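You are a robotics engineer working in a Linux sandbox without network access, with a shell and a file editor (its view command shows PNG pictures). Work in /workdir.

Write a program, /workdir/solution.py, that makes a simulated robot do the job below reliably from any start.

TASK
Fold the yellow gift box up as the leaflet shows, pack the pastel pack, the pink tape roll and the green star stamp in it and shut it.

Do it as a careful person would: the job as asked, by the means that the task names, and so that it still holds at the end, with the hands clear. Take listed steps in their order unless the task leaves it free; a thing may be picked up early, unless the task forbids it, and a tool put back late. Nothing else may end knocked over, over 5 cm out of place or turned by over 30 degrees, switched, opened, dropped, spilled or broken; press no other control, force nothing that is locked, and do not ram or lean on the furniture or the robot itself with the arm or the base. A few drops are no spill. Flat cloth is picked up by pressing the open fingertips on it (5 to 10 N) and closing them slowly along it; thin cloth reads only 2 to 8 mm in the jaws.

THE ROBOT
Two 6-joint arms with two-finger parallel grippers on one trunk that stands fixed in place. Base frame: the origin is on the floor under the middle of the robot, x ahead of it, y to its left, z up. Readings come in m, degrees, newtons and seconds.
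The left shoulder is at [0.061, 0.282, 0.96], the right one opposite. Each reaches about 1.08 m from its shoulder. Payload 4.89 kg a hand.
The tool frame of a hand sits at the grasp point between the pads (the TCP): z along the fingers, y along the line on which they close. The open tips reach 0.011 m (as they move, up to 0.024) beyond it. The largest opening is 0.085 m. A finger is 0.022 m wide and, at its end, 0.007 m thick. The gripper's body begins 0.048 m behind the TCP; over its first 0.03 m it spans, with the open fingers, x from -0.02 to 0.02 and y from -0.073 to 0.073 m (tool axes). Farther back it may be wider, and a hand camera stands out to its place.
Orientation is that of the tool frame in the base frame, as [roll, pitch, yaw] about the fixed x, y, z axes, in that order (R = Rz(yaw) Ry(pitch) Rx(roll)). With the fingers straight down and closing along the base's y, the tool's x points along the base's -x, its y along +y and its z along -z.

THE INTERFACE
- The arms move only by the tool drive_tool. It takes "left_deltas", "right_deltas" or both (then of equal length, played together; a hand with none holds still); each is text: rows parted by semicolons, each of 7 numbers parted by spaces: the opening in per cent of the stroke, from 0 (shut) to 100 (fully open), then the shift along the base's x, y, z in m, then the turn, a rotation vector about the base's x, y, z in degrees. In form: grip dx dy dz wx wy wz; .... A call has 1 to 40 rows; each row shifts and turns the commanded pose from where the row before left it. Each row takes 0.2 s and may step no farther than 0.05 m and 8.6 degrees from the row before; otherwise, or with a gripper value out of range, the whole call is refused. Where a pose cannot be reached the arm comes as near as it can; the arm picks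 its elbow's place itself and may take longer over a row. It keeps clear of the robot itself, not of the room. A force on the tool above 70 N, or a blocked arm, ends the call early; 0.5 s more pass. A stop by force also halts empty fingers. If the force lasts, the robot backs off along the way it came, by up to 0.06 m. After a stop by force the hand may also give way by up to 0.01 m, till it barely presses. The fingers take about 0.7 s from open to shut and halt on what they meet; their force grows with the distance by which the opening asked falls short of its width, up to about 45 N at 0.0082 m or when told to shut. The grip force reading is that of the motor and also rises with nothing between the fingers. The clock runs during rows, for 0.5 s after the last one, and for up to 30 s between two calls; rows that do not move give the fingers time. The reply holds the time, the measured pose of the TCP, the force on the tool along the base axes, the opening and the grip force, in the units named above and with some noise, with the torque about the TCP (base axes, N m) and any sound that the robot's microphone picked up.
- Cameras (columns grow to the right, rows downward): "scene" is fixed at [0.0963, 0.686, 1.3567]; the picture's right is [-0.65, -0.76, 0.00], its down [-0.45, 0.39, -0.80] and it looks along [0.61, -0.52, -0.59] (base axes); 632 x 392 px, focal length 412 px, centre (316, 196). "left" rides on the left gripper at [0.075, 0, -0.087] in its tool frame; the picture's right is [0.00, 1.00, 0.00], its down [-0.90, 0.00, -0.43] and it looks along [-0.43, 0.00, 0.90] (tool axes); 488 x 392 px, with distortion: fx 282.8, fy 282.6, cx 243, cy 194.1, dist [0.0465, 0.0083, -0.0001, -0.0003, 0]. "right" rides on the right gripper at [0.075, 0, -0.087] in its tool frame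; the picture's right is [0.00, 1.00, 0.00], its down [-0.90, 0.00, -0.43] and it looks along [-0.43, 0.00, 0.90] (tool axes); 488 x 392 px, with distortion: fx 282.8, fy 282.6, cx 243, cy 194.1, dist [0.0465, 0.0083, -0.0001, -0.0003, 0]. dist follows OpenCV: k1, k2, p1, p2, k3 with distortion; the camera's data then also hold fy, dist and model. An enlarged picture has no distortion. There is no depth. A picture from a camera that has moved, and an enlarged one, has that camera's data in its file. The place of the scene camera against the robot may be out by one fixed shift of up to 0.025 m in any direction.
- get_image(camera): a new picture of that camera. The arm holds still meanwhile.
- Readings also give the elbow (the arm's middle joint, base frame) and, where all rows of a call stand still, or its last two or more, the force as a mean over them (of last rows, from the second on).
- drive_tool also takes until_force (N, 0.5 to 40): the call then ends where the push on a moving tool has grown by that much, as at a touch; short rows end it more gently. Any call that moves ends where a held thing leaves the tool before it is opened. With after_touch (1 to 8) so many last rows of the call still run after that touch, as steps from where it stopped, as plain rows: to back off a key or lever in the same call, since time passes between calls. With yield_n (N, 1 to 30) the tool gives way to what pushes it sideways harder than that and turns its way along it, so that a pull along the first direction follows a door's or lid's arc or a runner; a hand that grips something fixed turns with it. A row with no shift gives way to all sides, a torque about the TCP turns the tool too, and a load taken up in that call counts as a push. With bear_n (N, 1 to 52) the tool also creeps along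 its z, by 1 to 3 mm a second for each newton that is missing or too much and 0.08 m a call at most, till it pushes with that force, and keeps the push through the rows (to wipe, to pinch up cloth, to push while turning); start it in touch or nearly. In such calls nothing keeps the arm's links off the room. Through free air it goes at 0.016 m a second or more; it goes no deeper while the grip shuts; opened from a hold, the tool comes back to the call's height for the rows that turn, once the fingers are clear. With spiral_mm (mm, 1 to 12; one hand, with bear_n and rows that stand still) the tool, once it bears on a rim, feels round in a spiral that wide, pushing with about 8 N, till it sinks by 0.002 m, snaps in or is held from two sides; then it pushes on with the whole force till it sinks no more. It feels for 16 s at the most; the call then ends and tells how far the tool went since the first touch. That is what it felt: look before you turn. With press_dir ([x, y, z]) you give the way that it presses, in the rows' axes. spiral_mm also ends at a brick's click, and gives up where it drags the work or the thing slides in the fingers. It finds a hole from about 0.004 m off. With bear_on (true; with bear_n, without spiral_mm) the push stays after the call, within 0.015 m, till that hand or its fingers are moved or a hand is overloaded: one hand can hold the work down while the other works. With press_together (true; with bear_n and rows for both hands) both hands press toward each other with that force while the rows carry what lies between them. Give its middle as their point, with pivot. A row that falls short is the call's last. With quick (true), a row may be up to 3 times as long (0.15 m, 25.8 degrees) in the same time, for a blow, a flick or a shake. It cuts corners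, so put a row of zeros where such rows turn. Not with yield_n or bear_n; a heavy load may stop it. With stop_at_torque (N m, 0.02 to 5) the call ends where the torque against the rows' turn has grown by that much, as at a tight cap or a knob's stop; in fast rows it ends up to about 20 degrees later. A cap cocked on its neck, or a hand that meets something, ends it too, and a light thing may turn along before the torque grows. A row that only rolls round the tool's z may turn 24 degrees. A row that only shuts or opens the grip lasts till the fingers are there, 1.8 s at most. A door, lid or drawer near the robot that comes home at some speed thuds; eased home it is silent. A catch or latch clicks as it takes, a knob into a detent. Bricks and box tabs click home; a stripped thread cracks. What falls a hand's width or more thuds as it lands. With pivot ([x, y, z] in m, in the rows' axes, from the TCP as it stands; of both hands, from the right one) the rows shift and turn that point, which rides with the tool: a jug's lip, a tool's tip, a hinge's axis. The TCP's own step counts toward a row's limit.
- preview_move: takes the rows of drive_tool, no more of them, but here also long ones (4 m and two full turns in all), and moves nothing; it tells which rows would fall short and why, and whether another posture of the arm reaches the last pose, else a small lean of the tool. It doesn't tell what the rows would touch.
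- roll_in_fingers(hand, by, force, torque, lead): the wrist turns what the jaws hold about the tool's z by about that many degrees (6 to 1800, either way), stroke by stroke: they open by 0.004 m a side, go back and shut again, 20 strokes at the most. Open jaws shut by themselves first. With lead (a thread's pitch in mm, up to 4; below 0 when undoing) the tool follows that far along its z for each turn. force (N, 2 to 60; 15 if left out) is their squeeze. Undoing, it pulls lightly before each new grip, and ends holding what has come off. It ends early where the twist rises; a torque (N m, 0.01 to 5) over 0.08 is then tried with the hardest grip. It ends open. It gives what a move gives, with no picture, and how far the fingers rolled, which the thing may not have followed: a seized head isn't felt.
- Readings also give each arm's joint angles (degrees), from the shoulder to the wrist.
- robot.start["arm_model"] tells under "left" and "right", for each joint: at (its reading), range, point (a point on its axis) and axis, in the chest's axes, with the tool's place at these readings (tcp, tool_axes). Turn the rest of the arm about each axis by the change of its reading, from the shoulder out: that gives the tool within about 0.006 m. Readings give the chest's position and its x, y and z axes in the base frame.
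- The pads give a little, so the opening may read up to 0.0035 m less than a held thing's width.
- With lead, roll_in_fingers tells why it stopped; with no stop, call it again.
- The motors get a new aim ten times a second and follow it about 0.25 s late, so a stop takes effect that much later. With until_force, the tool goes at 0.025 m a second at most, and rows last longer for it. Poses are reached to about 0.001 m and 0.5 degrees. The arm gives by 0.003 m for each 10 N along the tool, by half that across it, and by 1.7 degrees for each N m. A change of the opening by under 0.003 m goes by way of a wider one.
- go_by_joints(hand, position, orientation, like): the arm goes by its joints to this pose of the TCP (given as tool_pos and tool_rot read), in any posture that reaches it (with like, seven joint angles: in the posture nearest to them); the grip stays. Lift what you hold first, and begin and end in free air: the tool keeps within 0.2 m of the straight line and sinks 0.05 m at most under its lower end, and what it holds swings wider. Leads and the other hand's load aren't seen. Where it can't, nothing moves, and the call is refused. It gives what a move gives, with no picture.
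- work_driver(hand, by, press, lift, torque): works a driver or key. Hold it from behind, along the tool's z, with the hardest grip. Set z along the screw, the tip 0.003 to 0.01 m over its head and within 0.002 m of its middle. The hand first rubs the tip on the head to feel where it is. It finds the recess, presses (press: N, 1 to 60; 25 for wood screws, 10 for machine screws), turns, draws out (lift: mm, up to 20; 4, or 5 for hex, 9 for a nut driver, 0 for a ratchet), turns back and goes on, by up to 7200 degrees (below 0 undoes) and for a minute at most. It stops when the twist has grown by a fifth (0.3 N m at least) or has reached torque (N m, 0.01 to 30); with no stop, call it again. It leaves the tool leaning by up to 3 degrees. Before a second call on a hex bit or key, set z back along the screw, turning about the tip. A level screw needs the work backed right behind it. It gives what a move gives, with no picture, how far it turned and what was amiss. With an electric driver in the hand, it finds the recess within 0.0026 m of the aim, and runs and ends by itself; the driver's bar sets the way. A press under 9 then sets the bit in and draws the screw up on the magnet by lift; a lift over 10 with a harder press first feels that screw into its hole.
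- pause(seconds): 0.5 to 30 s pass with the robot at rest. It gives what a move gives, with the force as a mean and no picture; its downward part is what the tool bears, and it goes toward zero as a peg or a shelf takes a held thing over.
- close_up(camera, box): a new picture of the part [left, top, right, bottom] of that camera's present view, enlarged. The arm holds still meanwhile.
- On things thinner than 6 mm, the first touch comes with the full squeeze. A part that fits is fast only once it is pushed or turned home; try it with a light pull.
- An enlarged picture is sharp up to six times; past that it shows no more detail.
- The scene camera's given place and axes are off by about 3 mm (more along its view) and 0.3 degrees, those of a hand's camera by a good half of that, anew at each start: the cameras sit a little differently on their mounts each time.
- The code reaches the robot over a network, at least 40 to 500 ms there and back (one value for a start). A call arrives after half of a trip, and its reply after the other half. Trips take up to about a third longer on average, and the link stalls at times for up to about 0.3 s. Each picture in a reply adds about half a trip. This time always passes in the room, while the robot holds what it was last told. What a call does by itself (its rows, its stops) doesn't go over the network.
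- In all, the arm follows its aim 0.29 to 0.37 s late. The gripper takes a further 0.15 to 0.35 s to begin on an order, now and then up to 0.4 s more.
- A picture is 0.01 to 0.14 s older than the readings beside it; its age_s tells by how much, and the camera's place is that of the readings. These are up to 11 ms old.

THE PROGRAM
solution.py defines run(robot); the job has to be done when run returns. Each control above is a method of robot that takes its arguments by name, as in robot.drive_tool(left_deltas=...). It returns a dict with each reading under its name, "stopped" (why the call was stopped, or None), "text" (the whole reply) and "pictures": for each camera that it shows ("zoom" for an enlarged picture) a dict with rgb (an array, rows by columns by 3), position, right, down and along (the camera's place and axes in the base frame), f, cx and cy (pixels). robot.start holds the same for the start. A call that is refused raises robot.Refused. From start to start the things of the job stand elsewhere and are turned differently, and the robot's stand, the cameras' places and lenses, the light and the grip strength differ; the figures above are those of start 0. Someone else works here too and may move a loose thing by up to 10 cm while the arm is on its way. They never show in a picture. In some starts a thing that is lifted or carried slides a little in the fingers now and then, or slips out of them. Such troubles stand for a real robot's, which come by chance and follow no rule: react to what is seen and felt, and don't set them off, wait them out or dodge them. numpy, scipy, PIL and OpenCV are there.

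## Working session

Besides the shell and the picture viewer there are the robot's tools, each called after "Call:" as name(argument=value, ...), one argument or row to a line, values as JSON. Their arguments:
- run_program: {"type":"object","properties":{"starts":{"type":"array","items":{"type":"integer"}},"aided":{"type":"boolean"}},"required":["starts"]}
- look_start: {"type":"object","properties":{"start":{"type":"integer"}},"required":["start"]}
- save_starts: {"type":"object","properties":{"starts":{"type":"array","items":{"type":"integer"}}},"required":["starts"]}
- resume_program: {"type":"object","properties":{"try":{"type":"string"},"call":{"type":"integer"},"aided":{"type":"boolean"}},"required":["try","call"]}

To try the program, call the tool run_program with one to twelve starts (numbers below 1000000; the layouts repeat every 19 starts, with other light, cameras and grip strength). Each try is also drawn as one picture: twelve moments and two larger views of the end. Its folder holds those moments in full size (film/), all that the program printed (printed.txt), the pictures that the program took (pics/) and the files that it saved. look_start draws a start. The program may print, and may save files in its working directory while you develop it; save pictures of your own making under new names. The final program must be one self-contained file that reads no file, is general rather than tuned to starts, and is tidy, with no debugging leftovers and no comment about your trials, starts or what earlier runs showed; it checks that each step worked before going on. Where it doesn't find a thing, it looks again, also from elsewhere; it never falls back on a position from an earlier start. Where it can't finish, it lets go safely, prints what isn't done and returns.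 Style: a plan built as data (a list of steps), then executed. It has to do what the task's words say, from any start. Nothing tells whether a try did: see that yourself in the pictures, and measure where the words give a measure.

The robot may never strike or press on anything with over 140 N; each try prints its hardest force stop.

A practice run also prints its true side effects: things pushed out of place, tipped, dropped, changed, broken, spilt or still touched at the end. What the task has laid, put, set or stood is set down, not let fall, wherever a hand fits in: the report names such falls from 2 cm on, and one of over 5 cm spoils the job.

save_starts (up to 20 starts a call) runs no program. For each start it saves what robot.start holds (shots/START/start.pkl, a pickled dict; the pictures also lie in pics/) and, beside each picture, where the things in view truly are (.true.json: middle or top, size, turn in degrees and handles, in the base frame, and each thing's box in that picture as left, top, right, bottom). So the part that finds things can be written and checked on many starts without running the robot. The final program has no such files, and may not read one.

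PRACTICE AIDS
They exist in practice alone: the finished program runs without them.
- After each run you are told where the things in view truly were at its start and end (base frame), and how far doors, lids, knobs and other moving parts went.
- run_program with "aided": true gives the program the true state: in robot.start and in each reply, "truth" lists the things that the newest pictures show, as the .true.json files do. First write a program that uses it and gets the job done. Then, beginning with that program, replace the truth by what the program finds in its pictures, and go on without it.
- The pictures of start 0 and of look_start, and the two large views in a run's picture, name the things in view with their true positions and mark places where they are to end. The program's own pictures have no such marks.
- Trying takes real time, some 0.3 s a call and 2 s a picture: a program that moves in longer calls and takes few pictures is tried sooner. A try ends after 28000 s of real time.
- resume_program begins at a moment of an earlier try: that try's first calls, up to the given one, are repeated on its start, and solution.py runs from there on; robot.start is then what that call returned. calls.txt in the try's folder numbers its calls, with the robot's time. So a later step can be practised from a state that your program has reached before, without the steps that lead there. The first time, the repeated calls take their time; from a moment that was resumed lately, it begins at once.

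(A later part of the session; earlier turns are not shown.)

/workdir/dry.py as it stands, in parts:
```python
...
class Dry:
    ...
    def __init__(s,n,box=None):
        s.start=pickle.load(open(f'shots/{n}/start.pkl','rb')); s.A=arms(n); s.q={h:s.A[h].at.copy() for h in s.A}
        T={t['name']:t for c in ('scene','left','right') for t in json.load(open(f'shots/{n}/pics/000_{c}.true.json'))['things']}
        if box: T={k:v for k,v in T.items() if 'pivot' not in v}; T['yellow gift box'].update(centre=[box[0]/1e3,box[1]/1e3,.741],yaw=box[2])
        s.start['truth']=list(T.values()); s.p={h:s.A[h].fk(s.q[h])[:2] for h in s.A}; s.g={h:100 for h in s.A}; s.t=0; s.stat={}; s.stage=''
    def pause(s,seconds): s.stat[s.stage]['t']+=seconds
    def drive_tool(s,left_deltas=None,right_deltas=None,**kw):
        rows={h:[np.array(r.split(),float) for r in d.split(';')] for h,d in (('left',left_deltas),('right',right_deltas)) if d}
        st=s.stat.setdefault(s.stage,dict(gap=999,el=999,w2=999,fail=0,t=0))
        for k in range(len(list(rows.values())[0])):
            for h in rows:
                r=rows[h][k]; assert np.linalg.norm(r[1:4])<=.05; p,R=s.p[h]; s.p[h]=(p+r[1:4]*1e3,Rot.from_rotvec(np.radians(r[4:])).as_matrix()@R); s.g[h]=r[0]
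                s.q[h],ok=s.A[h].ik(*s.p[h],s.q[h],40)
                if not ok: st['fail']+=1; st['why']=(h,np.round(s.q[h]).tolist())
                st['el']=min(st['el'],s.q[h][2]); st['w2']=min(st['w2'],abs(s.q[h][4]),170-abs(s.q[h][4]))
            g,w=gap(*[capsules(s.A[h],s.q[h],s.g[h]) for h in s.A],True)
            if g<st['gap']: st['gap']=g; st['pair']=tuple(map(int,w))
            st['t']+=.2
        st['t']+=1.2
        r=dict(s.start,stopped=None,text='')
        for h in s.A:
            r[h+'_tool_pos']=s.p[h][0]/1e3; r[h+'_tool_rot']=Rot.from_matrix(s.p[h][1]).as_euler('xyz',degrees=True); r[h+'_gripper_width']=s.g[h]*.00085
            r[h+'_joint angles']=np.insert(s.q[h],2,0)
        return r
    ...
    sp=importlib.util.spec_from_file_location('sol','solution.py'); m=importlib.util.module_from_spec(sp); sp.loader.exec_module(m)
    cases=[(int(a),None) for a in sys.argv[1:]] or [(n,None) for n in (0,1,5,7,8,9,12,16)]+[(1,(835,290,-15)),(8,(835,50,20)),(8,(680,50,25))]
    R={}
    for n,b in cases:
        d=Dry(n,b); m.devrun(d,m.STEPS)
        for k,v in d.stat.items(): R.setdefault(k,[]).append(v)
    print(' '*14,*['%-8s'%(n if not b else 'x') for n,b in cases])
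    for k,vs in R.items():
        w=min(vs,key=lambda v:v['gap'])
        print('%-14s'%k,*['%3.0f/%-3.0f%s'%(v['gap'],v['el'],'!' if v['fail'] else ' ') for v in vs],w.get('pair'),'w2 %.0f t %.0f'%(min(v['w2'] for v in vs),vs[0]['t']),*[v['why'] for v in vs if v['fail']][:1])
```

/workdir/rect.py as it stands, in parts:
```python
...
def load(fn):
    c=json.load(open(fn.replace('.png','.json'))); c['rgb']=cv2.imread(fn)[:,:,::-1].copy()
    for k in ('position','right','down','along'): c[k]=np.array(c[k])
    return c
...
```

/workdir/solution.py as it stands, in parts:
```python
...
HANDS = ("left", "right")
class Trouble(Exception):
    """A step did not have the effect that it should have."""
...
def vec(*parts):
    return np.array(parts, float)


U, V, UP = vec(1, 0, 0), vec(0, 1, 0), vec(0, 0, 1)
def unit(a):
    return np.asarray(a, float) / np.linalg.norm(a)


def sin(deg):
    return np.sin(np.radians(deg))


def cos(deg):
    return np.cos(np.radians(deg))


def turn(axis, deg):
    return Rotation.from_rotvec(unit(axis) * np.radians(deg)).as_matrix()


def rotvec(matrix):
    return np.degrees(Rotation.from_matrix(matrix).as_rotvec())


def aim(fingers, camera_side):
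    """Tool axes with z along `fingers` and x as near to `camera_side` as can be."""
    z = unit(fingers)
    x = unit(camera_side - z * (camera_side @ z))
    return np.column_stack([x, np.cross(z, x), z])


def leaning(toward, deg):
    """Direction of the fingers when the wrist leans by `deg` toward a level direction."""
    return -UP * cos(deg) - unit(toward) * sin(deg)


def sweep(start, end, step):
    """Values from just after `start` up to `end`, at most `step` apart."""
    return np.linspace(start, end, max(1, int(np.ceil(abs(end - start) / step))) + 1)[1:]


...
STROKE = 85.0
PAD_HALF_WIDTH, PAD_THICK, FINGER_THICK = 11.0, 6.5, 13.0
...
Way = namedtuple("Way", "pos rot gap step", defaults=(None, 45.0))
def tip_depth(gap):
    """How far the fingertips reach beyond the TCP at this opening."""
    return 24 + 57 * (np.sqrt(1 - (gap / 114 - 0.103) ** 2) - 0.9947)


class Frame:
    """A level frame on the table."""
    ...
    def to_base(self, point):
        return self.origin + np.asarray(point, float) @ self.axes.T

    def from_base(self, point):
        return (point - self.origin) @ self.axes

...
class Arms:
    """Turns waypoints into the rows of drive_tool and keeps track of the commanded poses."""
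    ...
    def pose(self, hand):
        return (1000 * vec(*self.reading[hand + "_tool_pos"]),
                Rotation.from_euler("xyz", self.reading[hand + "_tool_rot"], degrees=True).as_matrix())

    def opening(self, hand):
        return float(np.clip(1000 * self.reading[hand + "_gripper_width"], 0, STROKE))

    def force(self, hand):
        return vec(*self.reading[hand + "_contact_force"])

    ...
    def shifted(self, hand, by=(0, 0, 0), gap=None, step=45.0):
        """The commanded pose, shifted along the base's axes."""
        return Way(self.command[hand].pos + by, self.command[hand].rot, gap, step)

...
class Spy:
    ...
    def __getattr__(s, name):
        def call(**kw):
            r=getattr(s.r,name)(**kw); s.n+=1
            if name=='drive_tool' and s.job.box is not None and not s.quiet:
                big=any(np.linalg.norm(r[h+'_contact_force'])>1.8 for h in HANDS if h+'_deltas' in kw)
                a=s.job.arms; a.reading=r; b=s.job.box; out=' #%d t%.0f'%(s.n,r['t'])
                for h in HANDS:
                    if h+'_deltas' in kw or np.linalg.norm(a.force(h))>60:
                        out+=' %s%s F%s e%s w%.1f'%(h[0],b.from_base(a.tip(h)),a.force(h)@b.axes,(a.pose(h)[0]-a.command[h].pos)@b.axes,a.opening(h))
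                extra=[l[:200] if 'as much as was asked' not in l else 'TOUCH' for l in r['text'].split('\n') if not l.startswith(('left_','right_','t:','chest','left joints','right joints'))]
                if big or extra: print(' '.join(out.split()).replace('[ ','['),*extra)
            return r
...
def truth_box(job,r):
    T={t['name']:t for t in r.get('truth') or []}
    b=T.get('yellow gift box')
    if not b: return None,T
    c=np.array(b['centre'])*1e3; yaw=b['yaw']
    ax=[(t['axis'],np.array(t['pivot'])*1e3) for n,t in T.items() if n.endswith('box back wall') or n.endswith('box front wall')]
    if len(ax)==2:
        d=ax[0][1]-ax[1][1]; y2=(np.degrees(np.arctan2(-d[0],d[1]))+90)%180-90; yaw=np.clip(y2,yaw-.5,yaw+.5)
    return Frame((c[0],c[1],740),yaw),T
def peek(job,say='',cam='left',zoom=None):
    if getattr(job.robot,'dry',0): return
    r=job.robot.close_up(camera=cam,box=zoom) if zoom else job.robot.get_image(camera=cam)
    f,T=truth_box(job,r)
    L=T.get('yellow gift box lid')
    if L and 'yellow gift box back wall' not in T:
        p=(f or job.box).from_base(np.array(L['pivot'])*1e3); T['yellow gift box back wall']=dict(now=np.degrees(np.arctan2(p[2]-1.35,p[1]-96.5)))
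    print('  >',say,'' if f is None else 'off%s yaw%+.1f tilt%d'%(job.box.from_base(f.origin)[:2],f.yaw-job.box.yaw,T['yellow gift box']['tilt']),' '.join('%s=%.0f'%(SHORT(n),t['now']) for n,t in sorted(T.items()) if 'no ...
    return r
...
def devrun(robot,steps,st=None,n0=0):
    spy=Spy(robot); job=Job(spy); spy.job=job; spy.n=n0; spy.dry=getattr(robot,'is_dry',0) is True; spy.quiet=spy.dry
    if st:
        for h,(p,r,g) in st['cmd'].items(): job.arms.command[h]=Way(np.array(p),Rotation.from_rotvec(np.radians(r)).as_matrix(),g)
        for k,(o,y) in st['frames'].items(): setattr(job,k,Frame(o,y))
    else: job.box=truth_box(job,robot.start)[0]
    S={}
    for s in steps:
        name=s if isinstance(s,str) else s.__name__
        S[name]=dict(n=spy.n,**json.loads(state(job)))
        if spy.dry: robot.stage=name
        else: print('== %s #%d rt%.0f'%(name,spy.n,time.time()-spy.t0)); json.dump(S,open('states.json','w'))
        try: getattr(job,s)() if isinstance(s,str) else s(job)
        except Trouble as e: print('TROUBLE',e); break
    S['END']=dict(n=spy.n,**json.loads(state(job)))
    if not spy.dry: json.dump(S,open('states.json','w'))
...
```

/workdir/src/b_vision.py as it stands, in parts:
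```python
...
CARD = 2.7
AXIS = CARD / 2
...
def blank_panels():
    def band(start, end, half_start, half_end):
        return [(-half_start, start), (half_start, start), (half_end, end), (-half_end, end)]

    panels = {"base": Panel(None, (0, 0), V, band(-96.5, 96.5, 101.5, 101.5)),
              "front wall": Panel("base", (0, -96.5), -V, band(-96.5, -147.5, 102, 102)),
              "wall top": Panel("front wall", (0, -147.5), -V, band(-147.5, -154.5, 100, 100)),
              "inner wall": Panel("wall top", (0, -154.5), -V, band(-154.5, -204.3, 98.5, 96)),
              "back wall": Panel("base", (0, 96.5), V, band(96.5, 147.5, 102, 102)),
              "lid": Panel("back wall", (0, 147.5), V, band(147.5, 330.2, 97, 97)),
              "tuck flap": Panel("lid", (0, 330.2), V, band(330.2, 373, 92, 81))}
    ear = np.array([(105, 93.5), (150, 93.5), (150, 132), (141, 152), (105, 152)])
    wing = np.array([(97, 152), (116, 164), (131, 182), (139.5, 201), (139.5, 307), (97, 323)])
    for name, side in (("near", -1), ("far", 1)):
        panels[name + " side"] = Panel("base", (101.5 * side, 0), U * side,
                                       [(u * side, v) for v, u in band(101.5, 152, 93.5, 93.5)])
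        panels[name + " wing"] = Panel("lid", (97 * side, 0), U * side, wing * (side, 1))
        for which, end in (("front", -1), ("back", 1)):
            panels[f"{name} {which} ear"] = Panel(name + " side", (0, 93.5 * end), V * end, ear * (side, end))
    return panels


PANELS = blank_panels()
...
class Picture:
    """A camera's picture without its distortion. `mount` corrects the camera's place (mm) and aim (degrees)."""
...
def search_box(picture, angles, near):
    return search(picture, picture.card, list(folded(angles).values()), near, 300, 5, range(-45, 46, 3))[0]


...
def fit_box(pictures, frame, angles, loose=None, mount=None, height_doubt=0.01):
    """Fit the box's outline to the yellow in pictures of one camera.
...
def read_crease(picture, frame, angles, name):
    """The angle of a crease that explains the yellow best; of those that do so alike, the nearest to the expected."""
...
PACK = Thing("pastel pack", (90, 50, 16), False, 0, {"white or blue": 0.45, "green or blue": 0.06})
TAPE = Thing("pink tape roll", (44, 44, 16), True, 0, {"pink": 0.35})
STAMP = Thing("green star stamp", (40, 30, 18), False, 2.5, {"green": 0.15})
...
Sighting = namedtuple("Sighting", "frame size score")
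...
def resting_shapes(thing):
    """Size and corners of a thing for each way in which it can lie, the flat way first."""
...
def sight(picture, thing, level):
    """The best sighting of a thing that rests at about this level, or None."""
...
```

```bash
cd /workdir && cat > src/c_job.py <<'EOF'


# ---------------------------------------------------------------- the state of the job, looking and holding

SHOULDERS = {"left": vec(60, 420, 0), "right": vec(60, -420, 0)}
OTHER = {"left": "right", "right": "left"}
UPRIGHT = aim(-UP, -U)
CLEAR = 110
GIVE = vec(0.3, 0.3, 0.48)  # mm that the arm gives for each newton
TIP_CORNERS = [vec(a * x, b * y, -back) for a in (-1, 1) for b in (-1, 1) for x, y, back in (
    (PAD_HALF_WIDTH, PAD_THICK, 0), (PAD_HALF_WIDTH, PAD_THICK, 24), (8, FINGER_THICK, 7), (8, FINGER_THICK, 24))]

# Places of the fingertips over the box from which a hand's camera sees it, each with the camera's side of the hand.
VIEWS = {"left": [((0, 150, 230), V), ((-40, 170, 240), -U), ((0, 190, 240), -V)],
         "right": [((-20, -170, 200), -V), ((-60, -150, 220), -U)]}

# Where and how shut fingers press the card to the table. `toward` is the way that the wrist leans (None: homeward).
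Hold = namedtuple("Hold", "hand point toward lean", defaults=(None, 30))


class Job:
    """What is known of the box and the things, and the moves that many steps share."""

    def __init__(self, robot):
        self.robot, self.arms = robot, Arms(robot)
        self.box, self.first_place = None, None
        self.angles = dict.fromkeys(PANELS, 0.0)
        self.mounts = {hand: np.zeros(6) for hand in HANDS}
        self.holding = {}
        self.things = {}

    def move(self, options=None, **ways):
        for hand in ways:
            self.holding.pop(hand, None)
        return self.arms.move(ways, **(options or {}))

    def rise(self, hand, height=CLEAR):
        """The waypoint straight above the hand with its tips at least this high."""
        command = self.arms.command[hand]
        low = self.box.from_base(command.pos + command.rot[:, 2] * tip_depth(command.gap))[2]
        return self.arms.shifted(hand, UP * max(0, height - low))

    def homeward(self, hand, point):
        """The level direction from a point of the box to this arm's shoulder, in the box frame."""
        way = self.box.from_base(SHOULDERS[hand]) - vec(*point[:2], 0)
        return unit(vec(*way[:2], 0))

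    def felt(self, hand):
        return self.arms.force(hand) @ self.box.axes

    def against(self, point, outside, rot, step=45):
        """The waypoint at which the shut fingers, with their end over `point`, touch a panel's outer face."""
        reach = max(-(rot @ corner) @ outside for corner in TIP_CORNERS)
        return self.box.way(point + outside * (AXIS + reach), rot, step=step)

    def picture(self, hand):
        return Picture(self.robot.get_image(camera=hand)["pictures"][hand], self.mounts[hand])

    def go_to_view(self, hand, point, camera_side):
        way = self.box.way(point, aim(-UP, camera_side))
        if np.linalg.norm(way.pos - self.arms.command[hand].pos) > 15:
            self.move(**{hand: [self.rise(hand, 200 if self.angles["back wall"] and hand == "left" else CLEAR), way]})

    def look(self, hand="left", creases=()):
        """Find the box again and read the angles of some creases. Only the left camera is exact enough to move its frame."""
        loose = {name: 3 for name, angle in self.angles.items() if angle}
        for view in VIEWS[hand]:
            self.go_to_view(hand, *view)
            picture = self.picture(hand)
            fits = [fit_box([picture], guess, self.angles, loose)
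                    for guess in (self.box, search_box(picture, self.angles, self.box))]
            fit = fits[fits[1].matched > 1.2 * fits[0].matched]
            if fit.share > 0.5 and fit.matched > 50:
                if hand == "left" or apart(fit.frame, self.box) > 12:
                    self.box = fit.frame
                for name in creases:
                    self.angles[name] = read_crease(picture, fit.frame, {**fit.angles, name: self.angles[name]}, name)
                return
        raise Trouble("the box is not to be seen")

    def calibrate(self):
        """Find how the left camera sits on its hand, from views of the held blank from three sides."""
        pictures = []
        for view in VIEWS["left"]:
            self.go_to_view("left", *view)
            pictures.append(self.picture("left"))
        fit = fit_box(pictures, self.box, self.angles, mount=np.zeros(6))
        require(fit.share > 0.7, "the views of the blank do not agree")
        self.box, self.mounts["left"] = fit.frame, fit.mount

    def firm(self, hand, force):
        """Make the table push on the holding hand with this force."""
        for _ in range(3):
            missing = force - self.felt(hand)
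            if np.linalg.norm(missing) < 5:
                break
            self.arms.move({hand: [self.arms.shifted(hand, self.box.axes @ (-missing * GIVE), step=6)] * 3})

    def hold(self, hold, force, push=0 * U):
        """Have the box held down, braced against a coming push; the other hand's camera sees that it is still in place."""
        hand, other = hold.hand, OTHER[hold.hand]
        while self.holding.get(hand) is not hold:
            self.go_to_view(other, *VIEWS[other][0])
            home = self.homeward(hand, hold.point)
            toward = home if hold.toward is None else unit(hold.toward)
            rot = aim(leaning(toward, hold.lean), np.cross(UP, toward))
            spot, aimed_at = (0, -PAD_THICK * np.sign(rot[2, 1])), self.box
            at = lambda z, step=45, aside=0: aimed_at.way(vec(*hold.point, z) + aside, rot, spot=spot, step=step)
            self.move(**{hand: [self.rise(hand), at(CLEAR)]})
            self.look(other)
            if apart(self.box, aimed_at) > 12:
                continue
            aside = home * 0.085 * force - push * GIVE
            self.move(**{hand: [at(14), at(0, 5)] + [at(CARD - force * GIVE[2], 6, aside)] * 3})
            require(self.felt(hand)[2] > force / 3, "the holding hand did not meet the card")
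            self.holding[hand] = hold
            if self.first_place is None:
                self.box = Frame((*self.box.origin[:2], self.arms.tip(hand, spot)[2]), self.box.yaw)
        self.firm(hand, UP * force + push)

    def let_go(self):
        """Open what pinches, and draw both hands back along their fingers and up."""
        for hand in HANDS:
            pinching = self.arms.opening(hand) > self.arms.command[hand].gap + 1.5
            gap = min(STROKE, self.arms.opening(hand) + 16) if pinching else None
            try:
                self.move(**{hand: [self.arms.shifted(hand, gap=gap)] * 4})
                self.move(**{hand: [self.arms.shifted(hand, -60 * self.arms.command[hand].rot[:, 2], step=15)]})
                if self.box:
                    self.move(**{hand: [self.rise(hand)]})
            except (Trouble, self.robot.Refused) as trouble:
                print(f"The {hand} hand could not draw back all the way: {trouble}")


def apart(one, other):
    """How far the corners of the base panel lie apart in two frames, at the most."""
    return np.linalg.norm((one.origin - other.origin)[:2]) + 140 * abs(sin(one.yaw - other.yaw))
EOF
cat > src/d_fold.py <<'EOF'


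# ---------------------------------------------------------------- folding the tray of the box

NEAR_SIDE_HOLD = Hold("right", (15, -45))
FAR_SIDE_HOLD = Hold("right", (-20, -45))
FRONT_WALL_HOLD = Hold("right", (-55, -130), vec(-0.4, -0.9, 0), 35)
BACK_HOLD = Hold("left", (0, 65), V)
FLOOR_HOLD = Hold("right", (-10, -20), None, 20)
SIDES = {-1: "near", 1: "far"}


def find_blank(job):
    """Find the flat blank roughly in any picture, then from above."""
    arms, guess = job.arms, Frame((750, 170, 740), 0)
    for place in (None, (620, 200, 1080), (700, 0, 1100), (700, 380, 1100)):
        if place:
            job.move(left=[Way(vec(*place), UPRIGHT, 0)])
        for camera in ("left", "scene"):
            picture = Picture(job.robot.get_image(camera=camera)["pictures"][camera])
            fit = fit_box([picture], search_box(picture, job.angles, guess), job.angles, height_doubt=20)
            if fit.share > 0.6 and fit.matched > 100:
                job.box = fit.frame
                job.move(**{hand: [arms.shifted(hand, gap=0)] for hand in HANDS})
                return
    raise Trouble("the blank is not to be seen")


def measure_blank(job):
    job.hold(NEAR_SIDE_HOLD, 40, U * 7)
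    job.calibrate()
    job.first_place = job.box


def crank(job, hand, hinge, out, length, rot, to=40, dwell=0):
    """Lift a flat flap: the fingertip presses on its edge and carries it round by friction.

    It ends on the table again, just outside the edge, which the crease now keeps in the air.
    """
    force, spot = 14, (-PAD_HALF_WIDTH * np.sign(out @ rot[:, 0]), 0)
    at = lambda radius, z, step=45: job.box.way(hinge + out * radius + UP * z, rot, spot=spot, step=step)
    arc = lambda radius, angle: at(radius * cos(angle), AXIS + radius * sin(angle))
    radius = length - force * GIVE[0] - 2
    job.move(**{hand: [job.rise(hand), at(length + 7, CLEAR), at(length + 7, 10)]
                + [at(length + 7, -2.5, 5)] * 2 + [at(radius, -2.5, 4)] * 3})
    for _ in range(4):
        missing = force - job.felt(hand) @ out
        if missing < 1.5:
            break
        radius -= missing * GIVE[0] + 1
        job.move(**{hand: [at(radius, -2.5, 4)] * 3})
    require(job.felt(hand) @ out > force / 2, "the fingertip did not meet the flap's edge")
    moved = (job.box.from_base(job.arms.tip(hand, spot)) - hinge) @ out - length
    job.box = Frame(job.box.to_base(out * moved), job.box.yaw)
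    job.move(**{hand: [arc(radius - moved, angle) for angle in [*sweep(0, to, 300 / length), *[to] * (2 + 5 * dwell)]]})
    job.move(**{hand: [arc(length + 8, to + 2), arc(length + 14, to / 2), at(length + 8, 2)]})


def raise_side(job, side):
    """Raise a side wall and bend it over so far that it springs back to upright."""
    out, length, peak, spot = U * side, 51, 158, (PAD_HALF_WIDTH * side, 0)
    job.hold(FAR_SIDE_HOLD if side > 0 else NEAR_SIDE_HOLD, 40, -7 * out)

    def behind(angle, step=45):
        along, outside = out * cos(angle) + UP * sin(angle), out * sin(angle) - UP * cos(angle)
        point = vec(101.5 * side, 68, AXIS) + outside * AXIS
        if angle < 90:
            point += along * length - UP * 9 - out * np.interp(angle, (35, 80), (6, 0))
        else:
            point += along * (length - 9)
        return job.box.way(point, UPRIGHT, spot=spot, step=step)

    outside = lambda z: job.box.way(vec((101.5 + length + 8) * side, 68, z), UPRIGHT, spot=spot)
    if job.angles[SIDES[side] + " side"] < 7:
        crank(job, "left", vec(101.5 * side, 25 if side < 0 else 0, 0), out, length, UPRIGHT)
    else:
        job.move(left=[job.rise("left"), outside(CLEAR), outside(20)])
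    job.move(left=[outside(2), behind(11, 5)] + [behind(angle) for angle in sweep(11, peak, 8)])
    job.robot.pause(seconds=6)
    back = [behind(angle) for angle in sweep(peak, 79, 8)]
    job.move(left=back + [back[-1]._replace(pos=back[-1].pos + job.box.axes @ out * 8)])
    job.angles.update({SIDES[side] + " front ear": -30, SIDES[side] + " back ear": -30})


def slide_box(job, hand, grip, rot, route):
    """Slide the box, pinched at `grip`, through these frames."""
    job.move(**{hand: [frame.way(grip, rot, job.arms.opening(hand), step=15)._replace(gap=0) for frame in route]})
    job.box = route[-1]


def draw_near(job):
    """Pinch the near side and slide the box square, nearer and to the left, where both hands can get round it."""
    x, y, z = job.first_place.origin
    grip, rot, target = vec(-102, 30, 22), aim(-UP, V), Frame((min(x - 45, 715), max(y + 40, 180), z), 0)
    job.go_to_view("right", *VIEWS["right"][0])
    job.look()
    job.move(left=[job.box.way(grip + UP * 80, rot, 40), job.box.way(grip, rot, 40, step=25)])
    job.move(left=[job.arms.shifted("left", gap=0)])
    require(1 < job.arms.opening("left") < 6, "the fingers missed the side wall")
    slide_box(job, "left", grip, rot, [Frame(job.box.to_base(V * 25), job.box.yaw), target])
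    job.move(left=[job.arms.shifted("left", gap=30)])
    job.move(left=[job.rise("left")])
    job.look()
    require(apart(job.box, target) < 35, "the box did not come along")


def fold_ear(job, side, end):
    """Swing an ear in round its upright crease. side: -1 near, 1 far; end: -1 front, 1 back."""
    if end > 0:
        hold, rot, peak = FAR_SIDE_HOLD, UPRIGHT, 146
    elif side > 0:
        hold, rot, peak = FRONT_WALL_HOLD, aim(-UP, V), 142
    else:
        toward = job.homeward("right", (-100, -100))
        hold, rot, peak = BACK_HOLD, aim(leaning(toward, 10), toward), 142
    job.hold(hold, 18)
    hand, ways = OTHER[hold.hand], []
    for angle in [-52, *sweep(-52, peak, 14)]:
        along = V * end * cos(angle) - U * side * sin(angle)
        outside = U * side * cos(angle) + V * end * sin(angle)
        height = np.interp(angle, (-20, 90, 130), (16, 30, 20))
        ways.append(job.against(vec(102.5 * side, 93.5 * end, height) + along * 38, outside, rot))
    above = lambda way: way._replace(pos=way.pos + UP * 60)
    job.move(**{hand: [job.rise(hand, 82), above(ways[0])] + ways + ways[-1:] * 18})
    job.move(**{hand: ways[-2:-8:-1] + [above(ways[-7])]})
    if end < 0:  # Bending the ears leans the side out, so it is pushed upright again.
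        at = lambda u, z, step=45: job.against(vec(u * side, -60, z), U * side, rot, step)
        job.move(**{hand: [at(118, 80), at(118, 38)] + [at(99, 38, 5)] * 3 + [at(112, 38, 5), at(112, 80)]})


ACROSS = aim(leaning(-U, 20), -U)


def raise_front(job):
    """Raise the front wall against the ears, and crease its top by pushing the inner wall on over them."""
    job.hold(BACK_HOLD, 38, V * -7)
    if job.angles["front wall"] < 7:
        crank(job, "right", vec(0, -147.5, 0), -V, 56.5, aim(-UP, -V), to=45, dwell=1)
    else:
        job.move(right=[job.rise("right"), job.box.way((0, -226, CLEAR), ACROSS)])
    job.move(right=[job.box.way((0, v, z), ACROSS, step=step) for v, z, step in (
        (-226, 4, 45), (-208, 4, 6), (-202, 16, 6), (-190, 36, 8), (-165, 64, 12), (-140, 80, 12), (-118, 86, 12))])
    ways = []
    for angle in sweep(0, 112, 8):
        wall = np.interp(angle, (30, 80), (93, 87))
        along, outside = UP * cos(angle) + V * sin(angle), UP * sin(angle) - V * cos(angle)
        hinge = vec(0, -96.5 - 51 * cos(wall), AXIS + 51 * sin(wall) + np.interp(angle, (90, 112), (0, 2.5)))
        ways.append(job.against(hinge + along * 42, outside, turn(U, min(angle / 4, 15)) @ ACROSS))
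    job.move(right=ways)
    job.robot.pause(seconds=4)
    job.move(right=[job.arms.shifted("right", job.box.axes @ vec(0, -30, 45), step=15),
                    job.arms.shifted("right", job.box.axes @ vec(0, -80, 70))])


def roll_inner_wall(job):
    """Roll the inner wall down over the ears between the fingers, and press its tabs into their slots."""
    def straddle(v, z, tilt, gap, step=45):
        return job.box.way((0, v, z), turn(U, tilt) @ ACROSS, gap, (PAD_HALF_WIDTH, -gap / 2), step)

    job.hold(BACK_HOLD, 38, V * -7)
    wall, clicks = -98.5, job.arms.clicks
    job.move(right=[straddle(-185, 100, 50, 85)] * 3
             + [straddle(-145, 45, 50, 85, 20), straddle(-135, 36, 50, 85, 10), straddle(wall, 45, 50, 85, 8)])
    job.move(right=[straddle(wall, z, tilt, gap, 4) for z, tilt, gap in (
        (45, 50, 46), (44, 30, 46), (38, 12, 46), (26, 8, 42), (18, 0, 36), (12, -6, 32)) for _ in range(2)])
    for tilt in (-4, 9, -5, 9, -5, 9, -5):  # The tabs drag on the floor; rocking the pinch walks them home.
        gap = np.clip(job.arms.opening("right") - 6, 10, 24)
        job.move(right=[straddle(wall + 0.5, 12, tilt, gap, 4)._replace(gap=0)] * 6)
        if tilt < 0 and job.arms.opening("right") < 11.5:
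            break
    job.move(right=[straddle(wall + 0.5, 11, -12, 10, 4)._replace(gap=0)] * 3)
    require(6 < job.arms.opening("right") < 14, "the inner wall did not come down")
    job.move(right=[job.arms.shifted("right", gap=30)] * 3)
    at = lambda z, step=45: job.box.way((0, -88.5, z), aim(leaning(-U, 10), -U), step=step)
    job.move(right=[job.rise("right", 75)] + [at(75)] * 3 + [at(60)] + [at(43, 3)] * 3 + [at(75)])
    require(job.arms.clicks >= clicks + 2, "the tabs did not click home")


FRONT_GRIP = vec(0, -93, 18)


def pinch_front(job):
    job.move(right=[job.rise("right", 75)] + [job.box.way(FRONT_GRIP + UP * 57, ACROSS, 35)] * 3
             + [job.box.way(FRONT_GRIP, ACROSS, 35, step=20)]
             + [job.box.way(FRONT_GRIP, ACROSS, 12)._replace(gap=0)] * 2)
    job.move(right=[job.arms.shifted("right")])
    require(6 < job.arms.opening("right") < 15, "the fingers missed the front wall")


def turn_box(job):
    """Pinch the front wall and turn the lid toward the left arm; the pinch stays to hold the box."""
    x, y, z = job.box.origin
    target = Frame((x, min(y, max(job.first_place.origin[1] - 55, 180)), z), 13)
    pinch_front(job)
    job.go_to_view("left", *VIEWS["left"][0])
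    slide_box(job, "right", FRONT_GRIP, ACROSS, [Frame(job.box.origin + (target.origin - job.box.origin) * part,
                                                       job.box.yaw + (target.yaw - job.box.yaw) * part)
                                                 for part in sweep(0, 1, 0.125)])
    job.look()
    require(apart(job.box, target) < 35, "the box did not come along")


# ---------------------------------------------------------------- folding the lid

def lid_frame(wall, lid):
    """The lid's hinge, the direction along the lid and the normal of its inner face."""
    slope = wall + lid
    return (vec(0, 96.5 + 51 * cos(wall), AXIS + 51 * sin(wall)),
            V * cos(slope) + UP * sin(slope), UP * cos(slope) - V * sin(slope))


def from_behind(lean):
    return aim(leaning(V, lean), -U)


def raise_back(job):
    """Tip the box to get a finger under the lid's end, and sweep lid and back wall up. They stay a third up."""
    polar = lambda radius, angle: vec(0, 96.5 + radius * cos(angle), AXIS + radius * sin(angle))
    if job.arms.opening("right") < 6 or job.arms.command["right"].gap:
        pinch_front(job)
    level = job.arms.command["right"]
    edge, tilt = job.box.to_base(vec(0, -98, 0)), turn(job.box.axes @ U, 9)
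    job.move(left=[job.box.way((0, 410, 200), from_behind(55)), job.box.way((0, 410, 16), from_behind(55))])
    job.move(right=[Way(edge + tilt @ (level.pos - edge), tilt @ level.rot, 0, 3)])
    job.move(left=[job.box.way((0, 356, 16), from_behind(55), step=15)])
    job.move(right=[level._replace(step=3)])
    ways = [job.box.way(polar(np.interp(angle, (10, 100), (258, 240)), angle),
                        from_behind(np.interp(angle, (40, 100), (55, 35))), step=30) for angle in sweep(4, 104, 7)]
    job.move(left=ways + ways[-1:] * 20)
    job.move(left=ways[:8:-1] + [job.box.way(polar(310, 68), from_behind(40), step=15)])
    job.move(right=[job.arms.shifted("right", gap=30)] * 3 + [job.rise("right", 90)._replace(gap=30)])


def fold_wing(job, side):
    """Pinch a wing and roll it in, then squeeze it down on the lid so far that it springs back to upright."""
    job.hold(FLOOR_HOLD, 40)
    hinge, along, inward = lid_frame(33, 4)

    def at(angle, outward, off, gap, height, tilt=0.15, step=45):
        """The hand along the crease, rolled by `angle`, its fingertips `outward` and `off` the rolled plane."""
        out, normal = U * side * cos(angle) + inward * sin(angle), inward * cos(angle) - U * side * sin(angle)
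        point = hinge + U * side * 97 + along * height + out * (outward + tilt * (height - 146)) + normal * off
        return job.box.way(point, aim(-along - tilt * out, -side * out), gap, step=step)

    pinching = lambda angle: at(angle, 26, 0, 3, 148)._replace(gap=0)
    flat = lambda outward, off, gap, height, step=45: at(0, outward, off, gap, height, 0.25, step)
    if job.angles[SIDES[side] + " wing"] < 45:
        job.move(left=[job.rise("left", 230), at(0, 26, 60, 85, 200), at(0, 26, 0, 85, 185)])
        job.move(left=[at(0, 26, 0, 85, 148, step=15), pinching(0)])
        job.move(left=[pinching(0)])
        require(1 < job.arms.opening("left") < 6, "the fingers missed the wing")
        job.move(left=[pinching(angle) for angle in [*sweep(0, 128, 8), *[128] * 4, *sweep(128, 72, 8)]])
        job.move(left=[at(72, 26, 0, 30, 148)] * 3 + [at(72, 60, 0, 30, 152), flat(46, 9, 36, 150)])
    else:
        job.move(left=[job.rise("left", 230), flat(46, 80, 36, 150), flat(46, 9, 36, 150)])
    job.move(left=[flat(46, 9, 36, 144), flat(-8, 9, 36, 144, 8)])
    job.move(left=[flat(-8, 4, 9, 144, 2)] * 4)
    job.robot.pause(seconds=4)
    job.move(left=[flat(-8, 9, 36, 144, 2)] * 3 + [flat(35, 9, 36, 144, 15), flat(35, 70, 36, 150)])


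def fold_tuck_flap(job):
    """Pinch the tuck flap and bend it over; the lid sinks a little meanwhile."""
    def at(angle, gap, depth, wall=33, step=45):
        hinge, along, inward = lid_frame(wall, 3)
        out = along * cos(angle) + inward * sin(angle)
        return job.box.way(hinge + along * 182.7 + out * depth, aim(-out, -U), gap, step=step)

    pinching = lambda angle, wall: at(angle, 3, 12, wall)._replace(gap=0)
    job.hold(FLOOR_HOLD, 40)
    job.move(left=[job.rise("left", 230), job.box.way((0, 380, 240), from_behind(50), 85), at(0, 85, 90), at(0, 85, 60)])
    job.move(left=[at(0, 85, 12, step=15), pinching(0, 33)])
    job.move(left=[pinching(0, 33)])
    require(1 < job.arms.opening("left") < 6, "the fingers missed the tuck flap")
    job.move(left=[pinching(angle, np.interp(angle, (40, 135), (33, 18))) for angle in sweep(0, 135, 8)])
    job.robot.pause(seconds=4)
    job.move(left=[pinching(angle, np.interp(angle, (81, 135), (36, 18))) for angle in sweep(135, 81, 8)])
    job.move(left=[at(81, 25, 12, 36)] * 3 + [at(81, 25, 90, 36)])
    job.angles["back wall"] = 26


def shut_lid(job):
    """Push the lid over from behind. The right fingers, on the front wall, hold the box and guide the flap inside."""
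    def on_wall_top(lean, z, step=45):
        return job.box.way((0, -97.5 - (z < 0), 53.7 + z), aim(leaning(-V, lean), -V), step=step)

    def on_lid(wall, lid, reach, step=25):
        hinge, along, inward = lid_frame(wall, lid)
        return job.against(hinge + along * reach, -inward, from_behind(np.interp(wall + lid, (60, 110, 170), (55, 42, 40))), step)

    behind = lambda v, z, step=45: job.box.way((0, v, z), from_behind(55), step=step)
    job.move(right=[job.rise("right", 90)] + [on_wall_top(30, 40)] * 3)
    job.look()
    job.move(right=[on_wall_top(30, 8)] + [on_wall_top(30, -14, 3)] * 3)
    require(job.felt("right")[2] > 12, "the fingers missed the top of the front wall")
    job.move(left=[behind(380, 230), behind(380, 28), behind(290, 28, 25)])
    job.move(left=[on_lid(wall, np.interp(wall, (20, 92), (0, 10)), np.interp(wall, (20, 92), (152, 172)))
                   for wall in sweep(13, 92, 7)] + [on_lid(92, 10, 65)])
    jammed = job.move({"until_force": 12}, left=[on_lid(92, lid, np.interp(lid, (10, 30, 50, 69), (65, 70, 78, 85)), 10)
                                                 for lid in (20, 30, 40, 50, 60, 69)])
    require(not jammed, "a wing caught on a side wall")
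    job.move(right=[on_wall_top(lean, -14, 3) for lean in (24, 18, 12, 6, 0)])
    job.move({"until_force": 22}, left=[on_lid(92, lid, 85, 4) for lid in (75, 80, 85, 90, 94)])
    job.robot.pause(seconds=2)
    require(job.box.from_base(job.arms.tip("left"))[2] < 57, "the lid did not go down")
    job.move(right=[job.rise("right")], left=[job.rise("left")])
EOF
cat > src/e_pack.py <<'EOF'


# ---------------------------------------------------------------- packing

WALL_HEIGHT = 54
TRAY_FLOOR = 6
REACH = 915  # of upright fingers from the shoulder; each degree that the wrist leans homeward adds about 3.3 mm

# Places of the right fingertips (x, y, height over the table) from which its camera sees the things.
SURVEY = [(700, -200, 260), (760, -20, 220), (760, -380, 220), (560, -120, 220)]

Grasp = namedtuple("Grasp", "point rot lean width gap")


def clearance(points, frame, size):
    """How far points stay outside a block that stands on a frame's origin."""
    beyond = abs(frame.from_base(points) - UP * size[2] / 2) - vec(*size) / 2
    return np.min(np.linalg.norm(np.maximum(beyond, 0), axis=1) + np.minimum(beyond.max(1), 0))


def hand_points(way):
    """Points on the outside of the open fingers and their links."""
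    tip = tip_depth(way.gap)
    return way.pos + np.array([(x * half, y * (way.gap / 2 + thick), tip - back) for x in (-1, 0, 1) for y in (-1, 1)
                               for half, thick, back in ((11, 0, 0), (11, 7, 0), (11, 13, 10), (11, 13, 22), (15, 20, 36),
                                                         (19, 30, 50))]) @ way.rot.T


def in_box(job, point):
    return np.all(abs(job.box.from_base(point)[:2]) < (101, 96))


def obstacles(job, thing):
    """The blocks that the hand has to keep off when it takes a thing."""
    blocks = [(seen.frame, seen.size) for other, seen in job.things.items() if other != thing.name]
    part = lambda u, v, size: (Frame(job.box.to_base((u, v, 0)), job.box.yaw), (*size, WALL_HEIGHT))
    if in_box(job, job.things[thing.name].frame.origin):
        return blocks + [part(150 * side, 0, (100, 300)) for side in (-1, 1)] + [part(0, -138, (300, 100))] + [
            part(93 * side, 142, (100, 100)) for side in (-1, 1)]
    return blocks + [part(0, 0, (206, 196))]


def choose_grasp(job, thing):
    """The way to take a thing that leaves the fingers most room and is within reach."""
    seen = job.things[thing.name]
    home = (SHOULDERS["right"] - seen.frame.origin) * (1, 1, 0)
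    length, width, height = seen.size
    if thing.round and height < width:
        choices = [(yaw, width) for yaw in range(0, 360, 15)]
    else:
        choices = [(0, width), (180, width)] + [(yaw, length) for yaw in (90, 270) if length < 60 and not thing.round]
    graded = []
    for yaw, across in choices:
        toward = turn(UP, seen.frame.yaw + yaw) @ U
        facing, short = toward @ unit(home), np.linalg.norm(home) - REACH
        lean = np.clip(short / (3.3 * max(facing, 0.01)), 20, 35) if facing > 0.3 else 20
        for spare in (18, 10):
            grasp = Grasp(seen.frame.origin, aim(leaning(toward, lean), toward), lean, across, across + spare)
            points = hand_points(grasp_way(grasp, grasp.point, grasp.gap))
            room = min(clearance(points, *block) for block in obstacles(job, thing))
            graded.append((min(room, 6) + 3 * facing + spare / 4 - across / 20 - 50 * (facing < -0.5)
                           - max(0, short - 3.3 * lean * facing) / 3, grasp))
    return max(graded, key=lambda choice: choice[0])[1]


def grasp_way(grasp, point, gap, rot=None, step=45):
    """The waypoint with the pads' middles beside a thing on `point`, and their lower corners at its level."""
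    rot = grasp.rot if rot is None else rot
    return Way(point + UP * PAD_HALF_WIDTH * sin(grasp.lean) - rot[:, 2] * tip_depth(gap)
               + rot[:, 2] * (1, 1, 0) * 5, rot, gap, step)


def see_things(job, wanted):
    """Note the things that the right camera sees now; tells whether the wanted one is among them."""
    picture, found = job.picture("right"), False
    for thing in THINGS:
        seen = sight(picture, thing, job.box.origin[2] + TRAY_FLOOR - 1)
        if seen and in_box(job, seen.frame.origin):
            seen = sight(picture, thing, job.box.origin[2] + CARD)
        if seen:
            job.things[thing.name] = seen
            found = found or thing is wanted
    return found


def find_thing(job, thing):
    level = job.box.origin[2]
    places = [Way(vec(x, y, level + z + 24), UPRIGHT, 0) for x, y, z in SURVEY]
    places += [job.box.way(point, aim(-UP, camera_side)) for point, camera_side in (((-20, -60, 170), -V), ((-40, 20, 170), -U))]
    if thing.name in job.things:
        near = job.things[thing.name].frame.origin
        places.sort(key=lambda place: np.linalg.norm((place.pos - near)[:2]))
    for place in places:
        job.move(right=[job.rise("right"), place])
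        if see_things(job, thing):
            return
    raise Trouble(f"the {thing.name} is not to be seen")


def pick(job, thing):
    """Take a thing, with the fingers feeling for what it lies on."""
    for _ in range(4):
        grasp = choose_grasp(job, thing)
        job.move(right=[job.rise("right"), grasp_way(grasp, grasp.point + UP * 90 - grasp.rot[:, 2] * (30, 30, 0), STROKE)])
        if not see_things(job, thing):
            find_thing(job, thing)
        elif np.linalg.norm(job.things[thing.name].frame.origin - grasp.point) < 25:
            break
    grasp, height = choose_grasp(job, thing), job.things[thing.name].size[2]
    at = lambda z, gap, step=45: grasp_way(grasp, grasp.point + UP * z, gap, step=step)
    job.move(right=[at(75, grasp.gap)] * 2 + [at(max(height + 8, 60 * in_box(job, grasp.point)), grasp.gap, 25)])
    touched = job.move({"until_force": 4}, right=[at(-10, grasp.gap, 5)])
    floor = (job.arms.pose("right")[0] - at(0, grasp.gap).pos)[2]
    require(touched and floor < 8, f"the fingers did not get down beside the {thing.name}")
    job.move(right=[at(floor + 1.5, grasp.width)._replace(gap=None)] * 2)
    job.move(right=[job.arms.shifted("right", gap=0)])
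    require(abs(job.arms.opening("right") - grasp.width) < 7, f"the fingers missed the {thing.name}")
    return grasp


def set_down(job, grasp, point, rot):
    """Lower what the right hand holds till it rests, and let go; tells how far above `point` that was."""
    goal = grasp_way(grasp, point, grasp.width, rot, 5)._replace(gap=0)
    for force in (4, 14):  # The harder push levels a thing that has tipped in the fingers.
        job.move({"until_force": force}, right=[goal._replace(pos=goal.pos - UP * 8)])
        above = (job.arms.pose("right")[0] - goal.pos)[2]
        if above < 6:
            break
    job.move(right=[job.arms.shifted("right", gap=grasp.width + 11)] * 2)
    job.move(right=[job.rise("right", 80)._replace(step=20)])
    return above


def is_packed(job, thing):
    """Whether the thing was last seen on the box's floor, clear of where the wings and the tuck flap come down."""
    seen = job.things[thing.name]
    corners = job.box.from_base(seen.frame.to_base(dict(resting_shapes(thing))[seen.size]))
    return np.all(corners.min(0)[:2] > (-88, -80)) and np.all(corners.max(0) < (88, 88, 48))


def pack(job, thing, spot):
    """Carry a thing over the front wall and set it down on a spot of the box's floor."""
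    job.go_to_view("left", (-40, 330, 260), -U)
    find_thing(job, thing)
    grasp = pick(job, thing)
    rot, floor = job.box.axes @ aim(leaning(-U, grasp.lean), -U), job.box.to_base((*spot, CARD))
    level = job.box.origin[2]
    at = lambda point, z, rot: grasp_way(grasp, vec(*point[:2], level + z), grasp.width, rot, 25)._replace(gap=0)
    route = [at(grasp.point, WALL_HEIGHT + 14, None), at(floor, WALL_HEIGHT + 14, rot)]
    if not in_box(job, grasp.point):
        before = job.box.to_base((-20, -200, 0))
        route = [at(grasp.point, 40, None), at(before, 40, rot), at(before, WALL_HEIGHT + 14, rot), route[1]]
    lost = job.move({"carrying": True}, right=route)
    require(not lost and job.arms.opening("right") > grasp.width - 10, f"the {thing.name} slipped out of the fingers")
    set_down(job, grasp, floor, rot)
    job.things[thing.name] = Sighting(Frame(floor, job.box.yaw), job.things[thing.name].size, 0)
    find_thing(job, thing)
    require(is_packed(job, thing), f"the {thing.name} does not lie well in the box")
EOF
cat > src/f_plan.py <<'EOF'


# ---------------------------------------------------------------- the plan

# `creases` gives the angles that a step should leave, each as (least, expected, most); `camera` checks them.
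Step = namedtuple("Step", "name action arguments creases camera tries", defaults=((), {}, "left", 3))

PLAN = [
    Step("find the blank", find_blank),
    Step("measure the blank", measure_blank),
    Step("raise the near side", raise_side, (-1,), {"near side": (82, 90, 104)}),
    Step("draw the box near", draw_near),
    Step("raise the far side", raise_side, (1,), {"far side": (82, 90, 104)}),
    Step("fold the far back ear in", fold_ear, (1, 1), {"far back ear": (60, 85, 125)}),
    Step("fold the near back ear in", fold_ear, (-1, 1), {"near back ear": (60, 85, 125)}),
    Step("fold the far front ear in", fold_ear, (1, -1), {"far front ear": (60, 85, 125)}),
    Step("fold the near front ear in", fold_ear, (-1, -1), {"near front ear": (60, 85, 125)}, "right"),
    Step("raise the front wall", raise_front, (), {"front wall": (30, 55, 100), "wall top": (20, 55, 100)}, "right"),
    Step("roll the inner wall over", roll_inner_wall, (),
         {"front wall": (80, 89, 100), "wall top": (70, 88, 110), "inner wall": (70, 92, 110)}, "right"),
    Step("turn the box", turn_box),
    Step("raise the back wall and the lid", raise_back, (), {"back wall": (22, 32, 44), "lid": (-6, 4, 14)}),
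    Step("fold the near wing in", fold_wing, (-1,), {"near wing": (84, 90, 115)}),
    Step("fold the far wing in", fold_wing, (1,), {"far wing": (84, 90, 115)}),
    Step("fold the tuck flap in", fold_tuck_flap, (), {"tuck flap": (60, 78, 100)}),
    Step("pack the pastel pack", pack, (PACK, (10, 44)), tries=6),
    Step("pack the pink tape roll", pack, (TAPE, (-42, -24)), tries=6),
    Step("pack the green star stamp", pack, (STAMP, (14, -24)), tries=6),
    Step("shut the lid", shut_lid, (), {"back wall": (80, 88, 100), "lid": (80, 92, 100)}),
]


def carry_out(job, step):
    """Do a step and see that it has left its creases as it should."""
    step.action(job, *step.arguments)
    if step.creases:
        job.angles.update({name: expected for name, (_, expected, _) in step.creases.items()})
        job.look(step.camera, step.creases)
        for name, (least, _, most) in step.creases.items():
            require(least <= job.angles[name] <= most, f"the {name} stands at {job.angles[name]:.0f} degrees")


def run(robot):
    job = Job(robot)
    for number, step in enumerate(PLAN):
        for _ in range(step.tries):
            try:
                carry_out(job, step)
                break
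            except (Trouble, robot.Refused) as trouble:
                print(f"Trouble in '{step.name}': {trouble}")
                job.let_go()
        else:
            print("Not done:", "; ".join(left.name for left in PLAN[number:]))
            return
    print("The box is folded, packed and shut.")
EOF
sed -i 's/^STAMP = Thing(\(.*\))$/STAMP = Thing(\1)\nTHINGS = (PACK, TAPE, STAMP)/' src/b_vision.py
cat > dev.py <<'EOF'


import time, json, pickle, base64
np.set_printoptions(precision=1, suppress=True, linewidth=170)
def sq(*a): return ' '.join(' '.join(str(x) for x in a).split()).replace('[ ','[').replace(' ]',']').replace('. ',' ').replace('.]',']')
class Spy:
    def __init__(s, robot): s.r=robot; s.start=robot.start; s.Refused=robot.Refused; s.job=None; s.n=0; s.t0=time.time(); s.T={}; s.log=[]; s.t=0
    def __getattr__(s, name):
        def call(**kw):
            r=getattr(s.r,name)(**kw); s.n+=1; s.t=r.get('t',s.t)
            if name=='get_image':
                s.T={t['name']:t for t in r.get('truth') or []}; j=s.job
                s.log.append(dict(n=s.n,cam=kw['camera'],T=s.T,angles=dict(j.angles),box=j.box and [*j.box.origin,j.box.yaw],mount=list(j.mounts.get(kw['camera'],np.zeros(6))),step=s.step))
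                json.dump(s.log,open('looks.json','w'),default=float)
            if name=='drive_tool' and s.job.box is not None:
                big=any(np.linalg.norm(r[h+'_contact_force'])>2.5 for h in HANDS if h+'_deltas' in kw)
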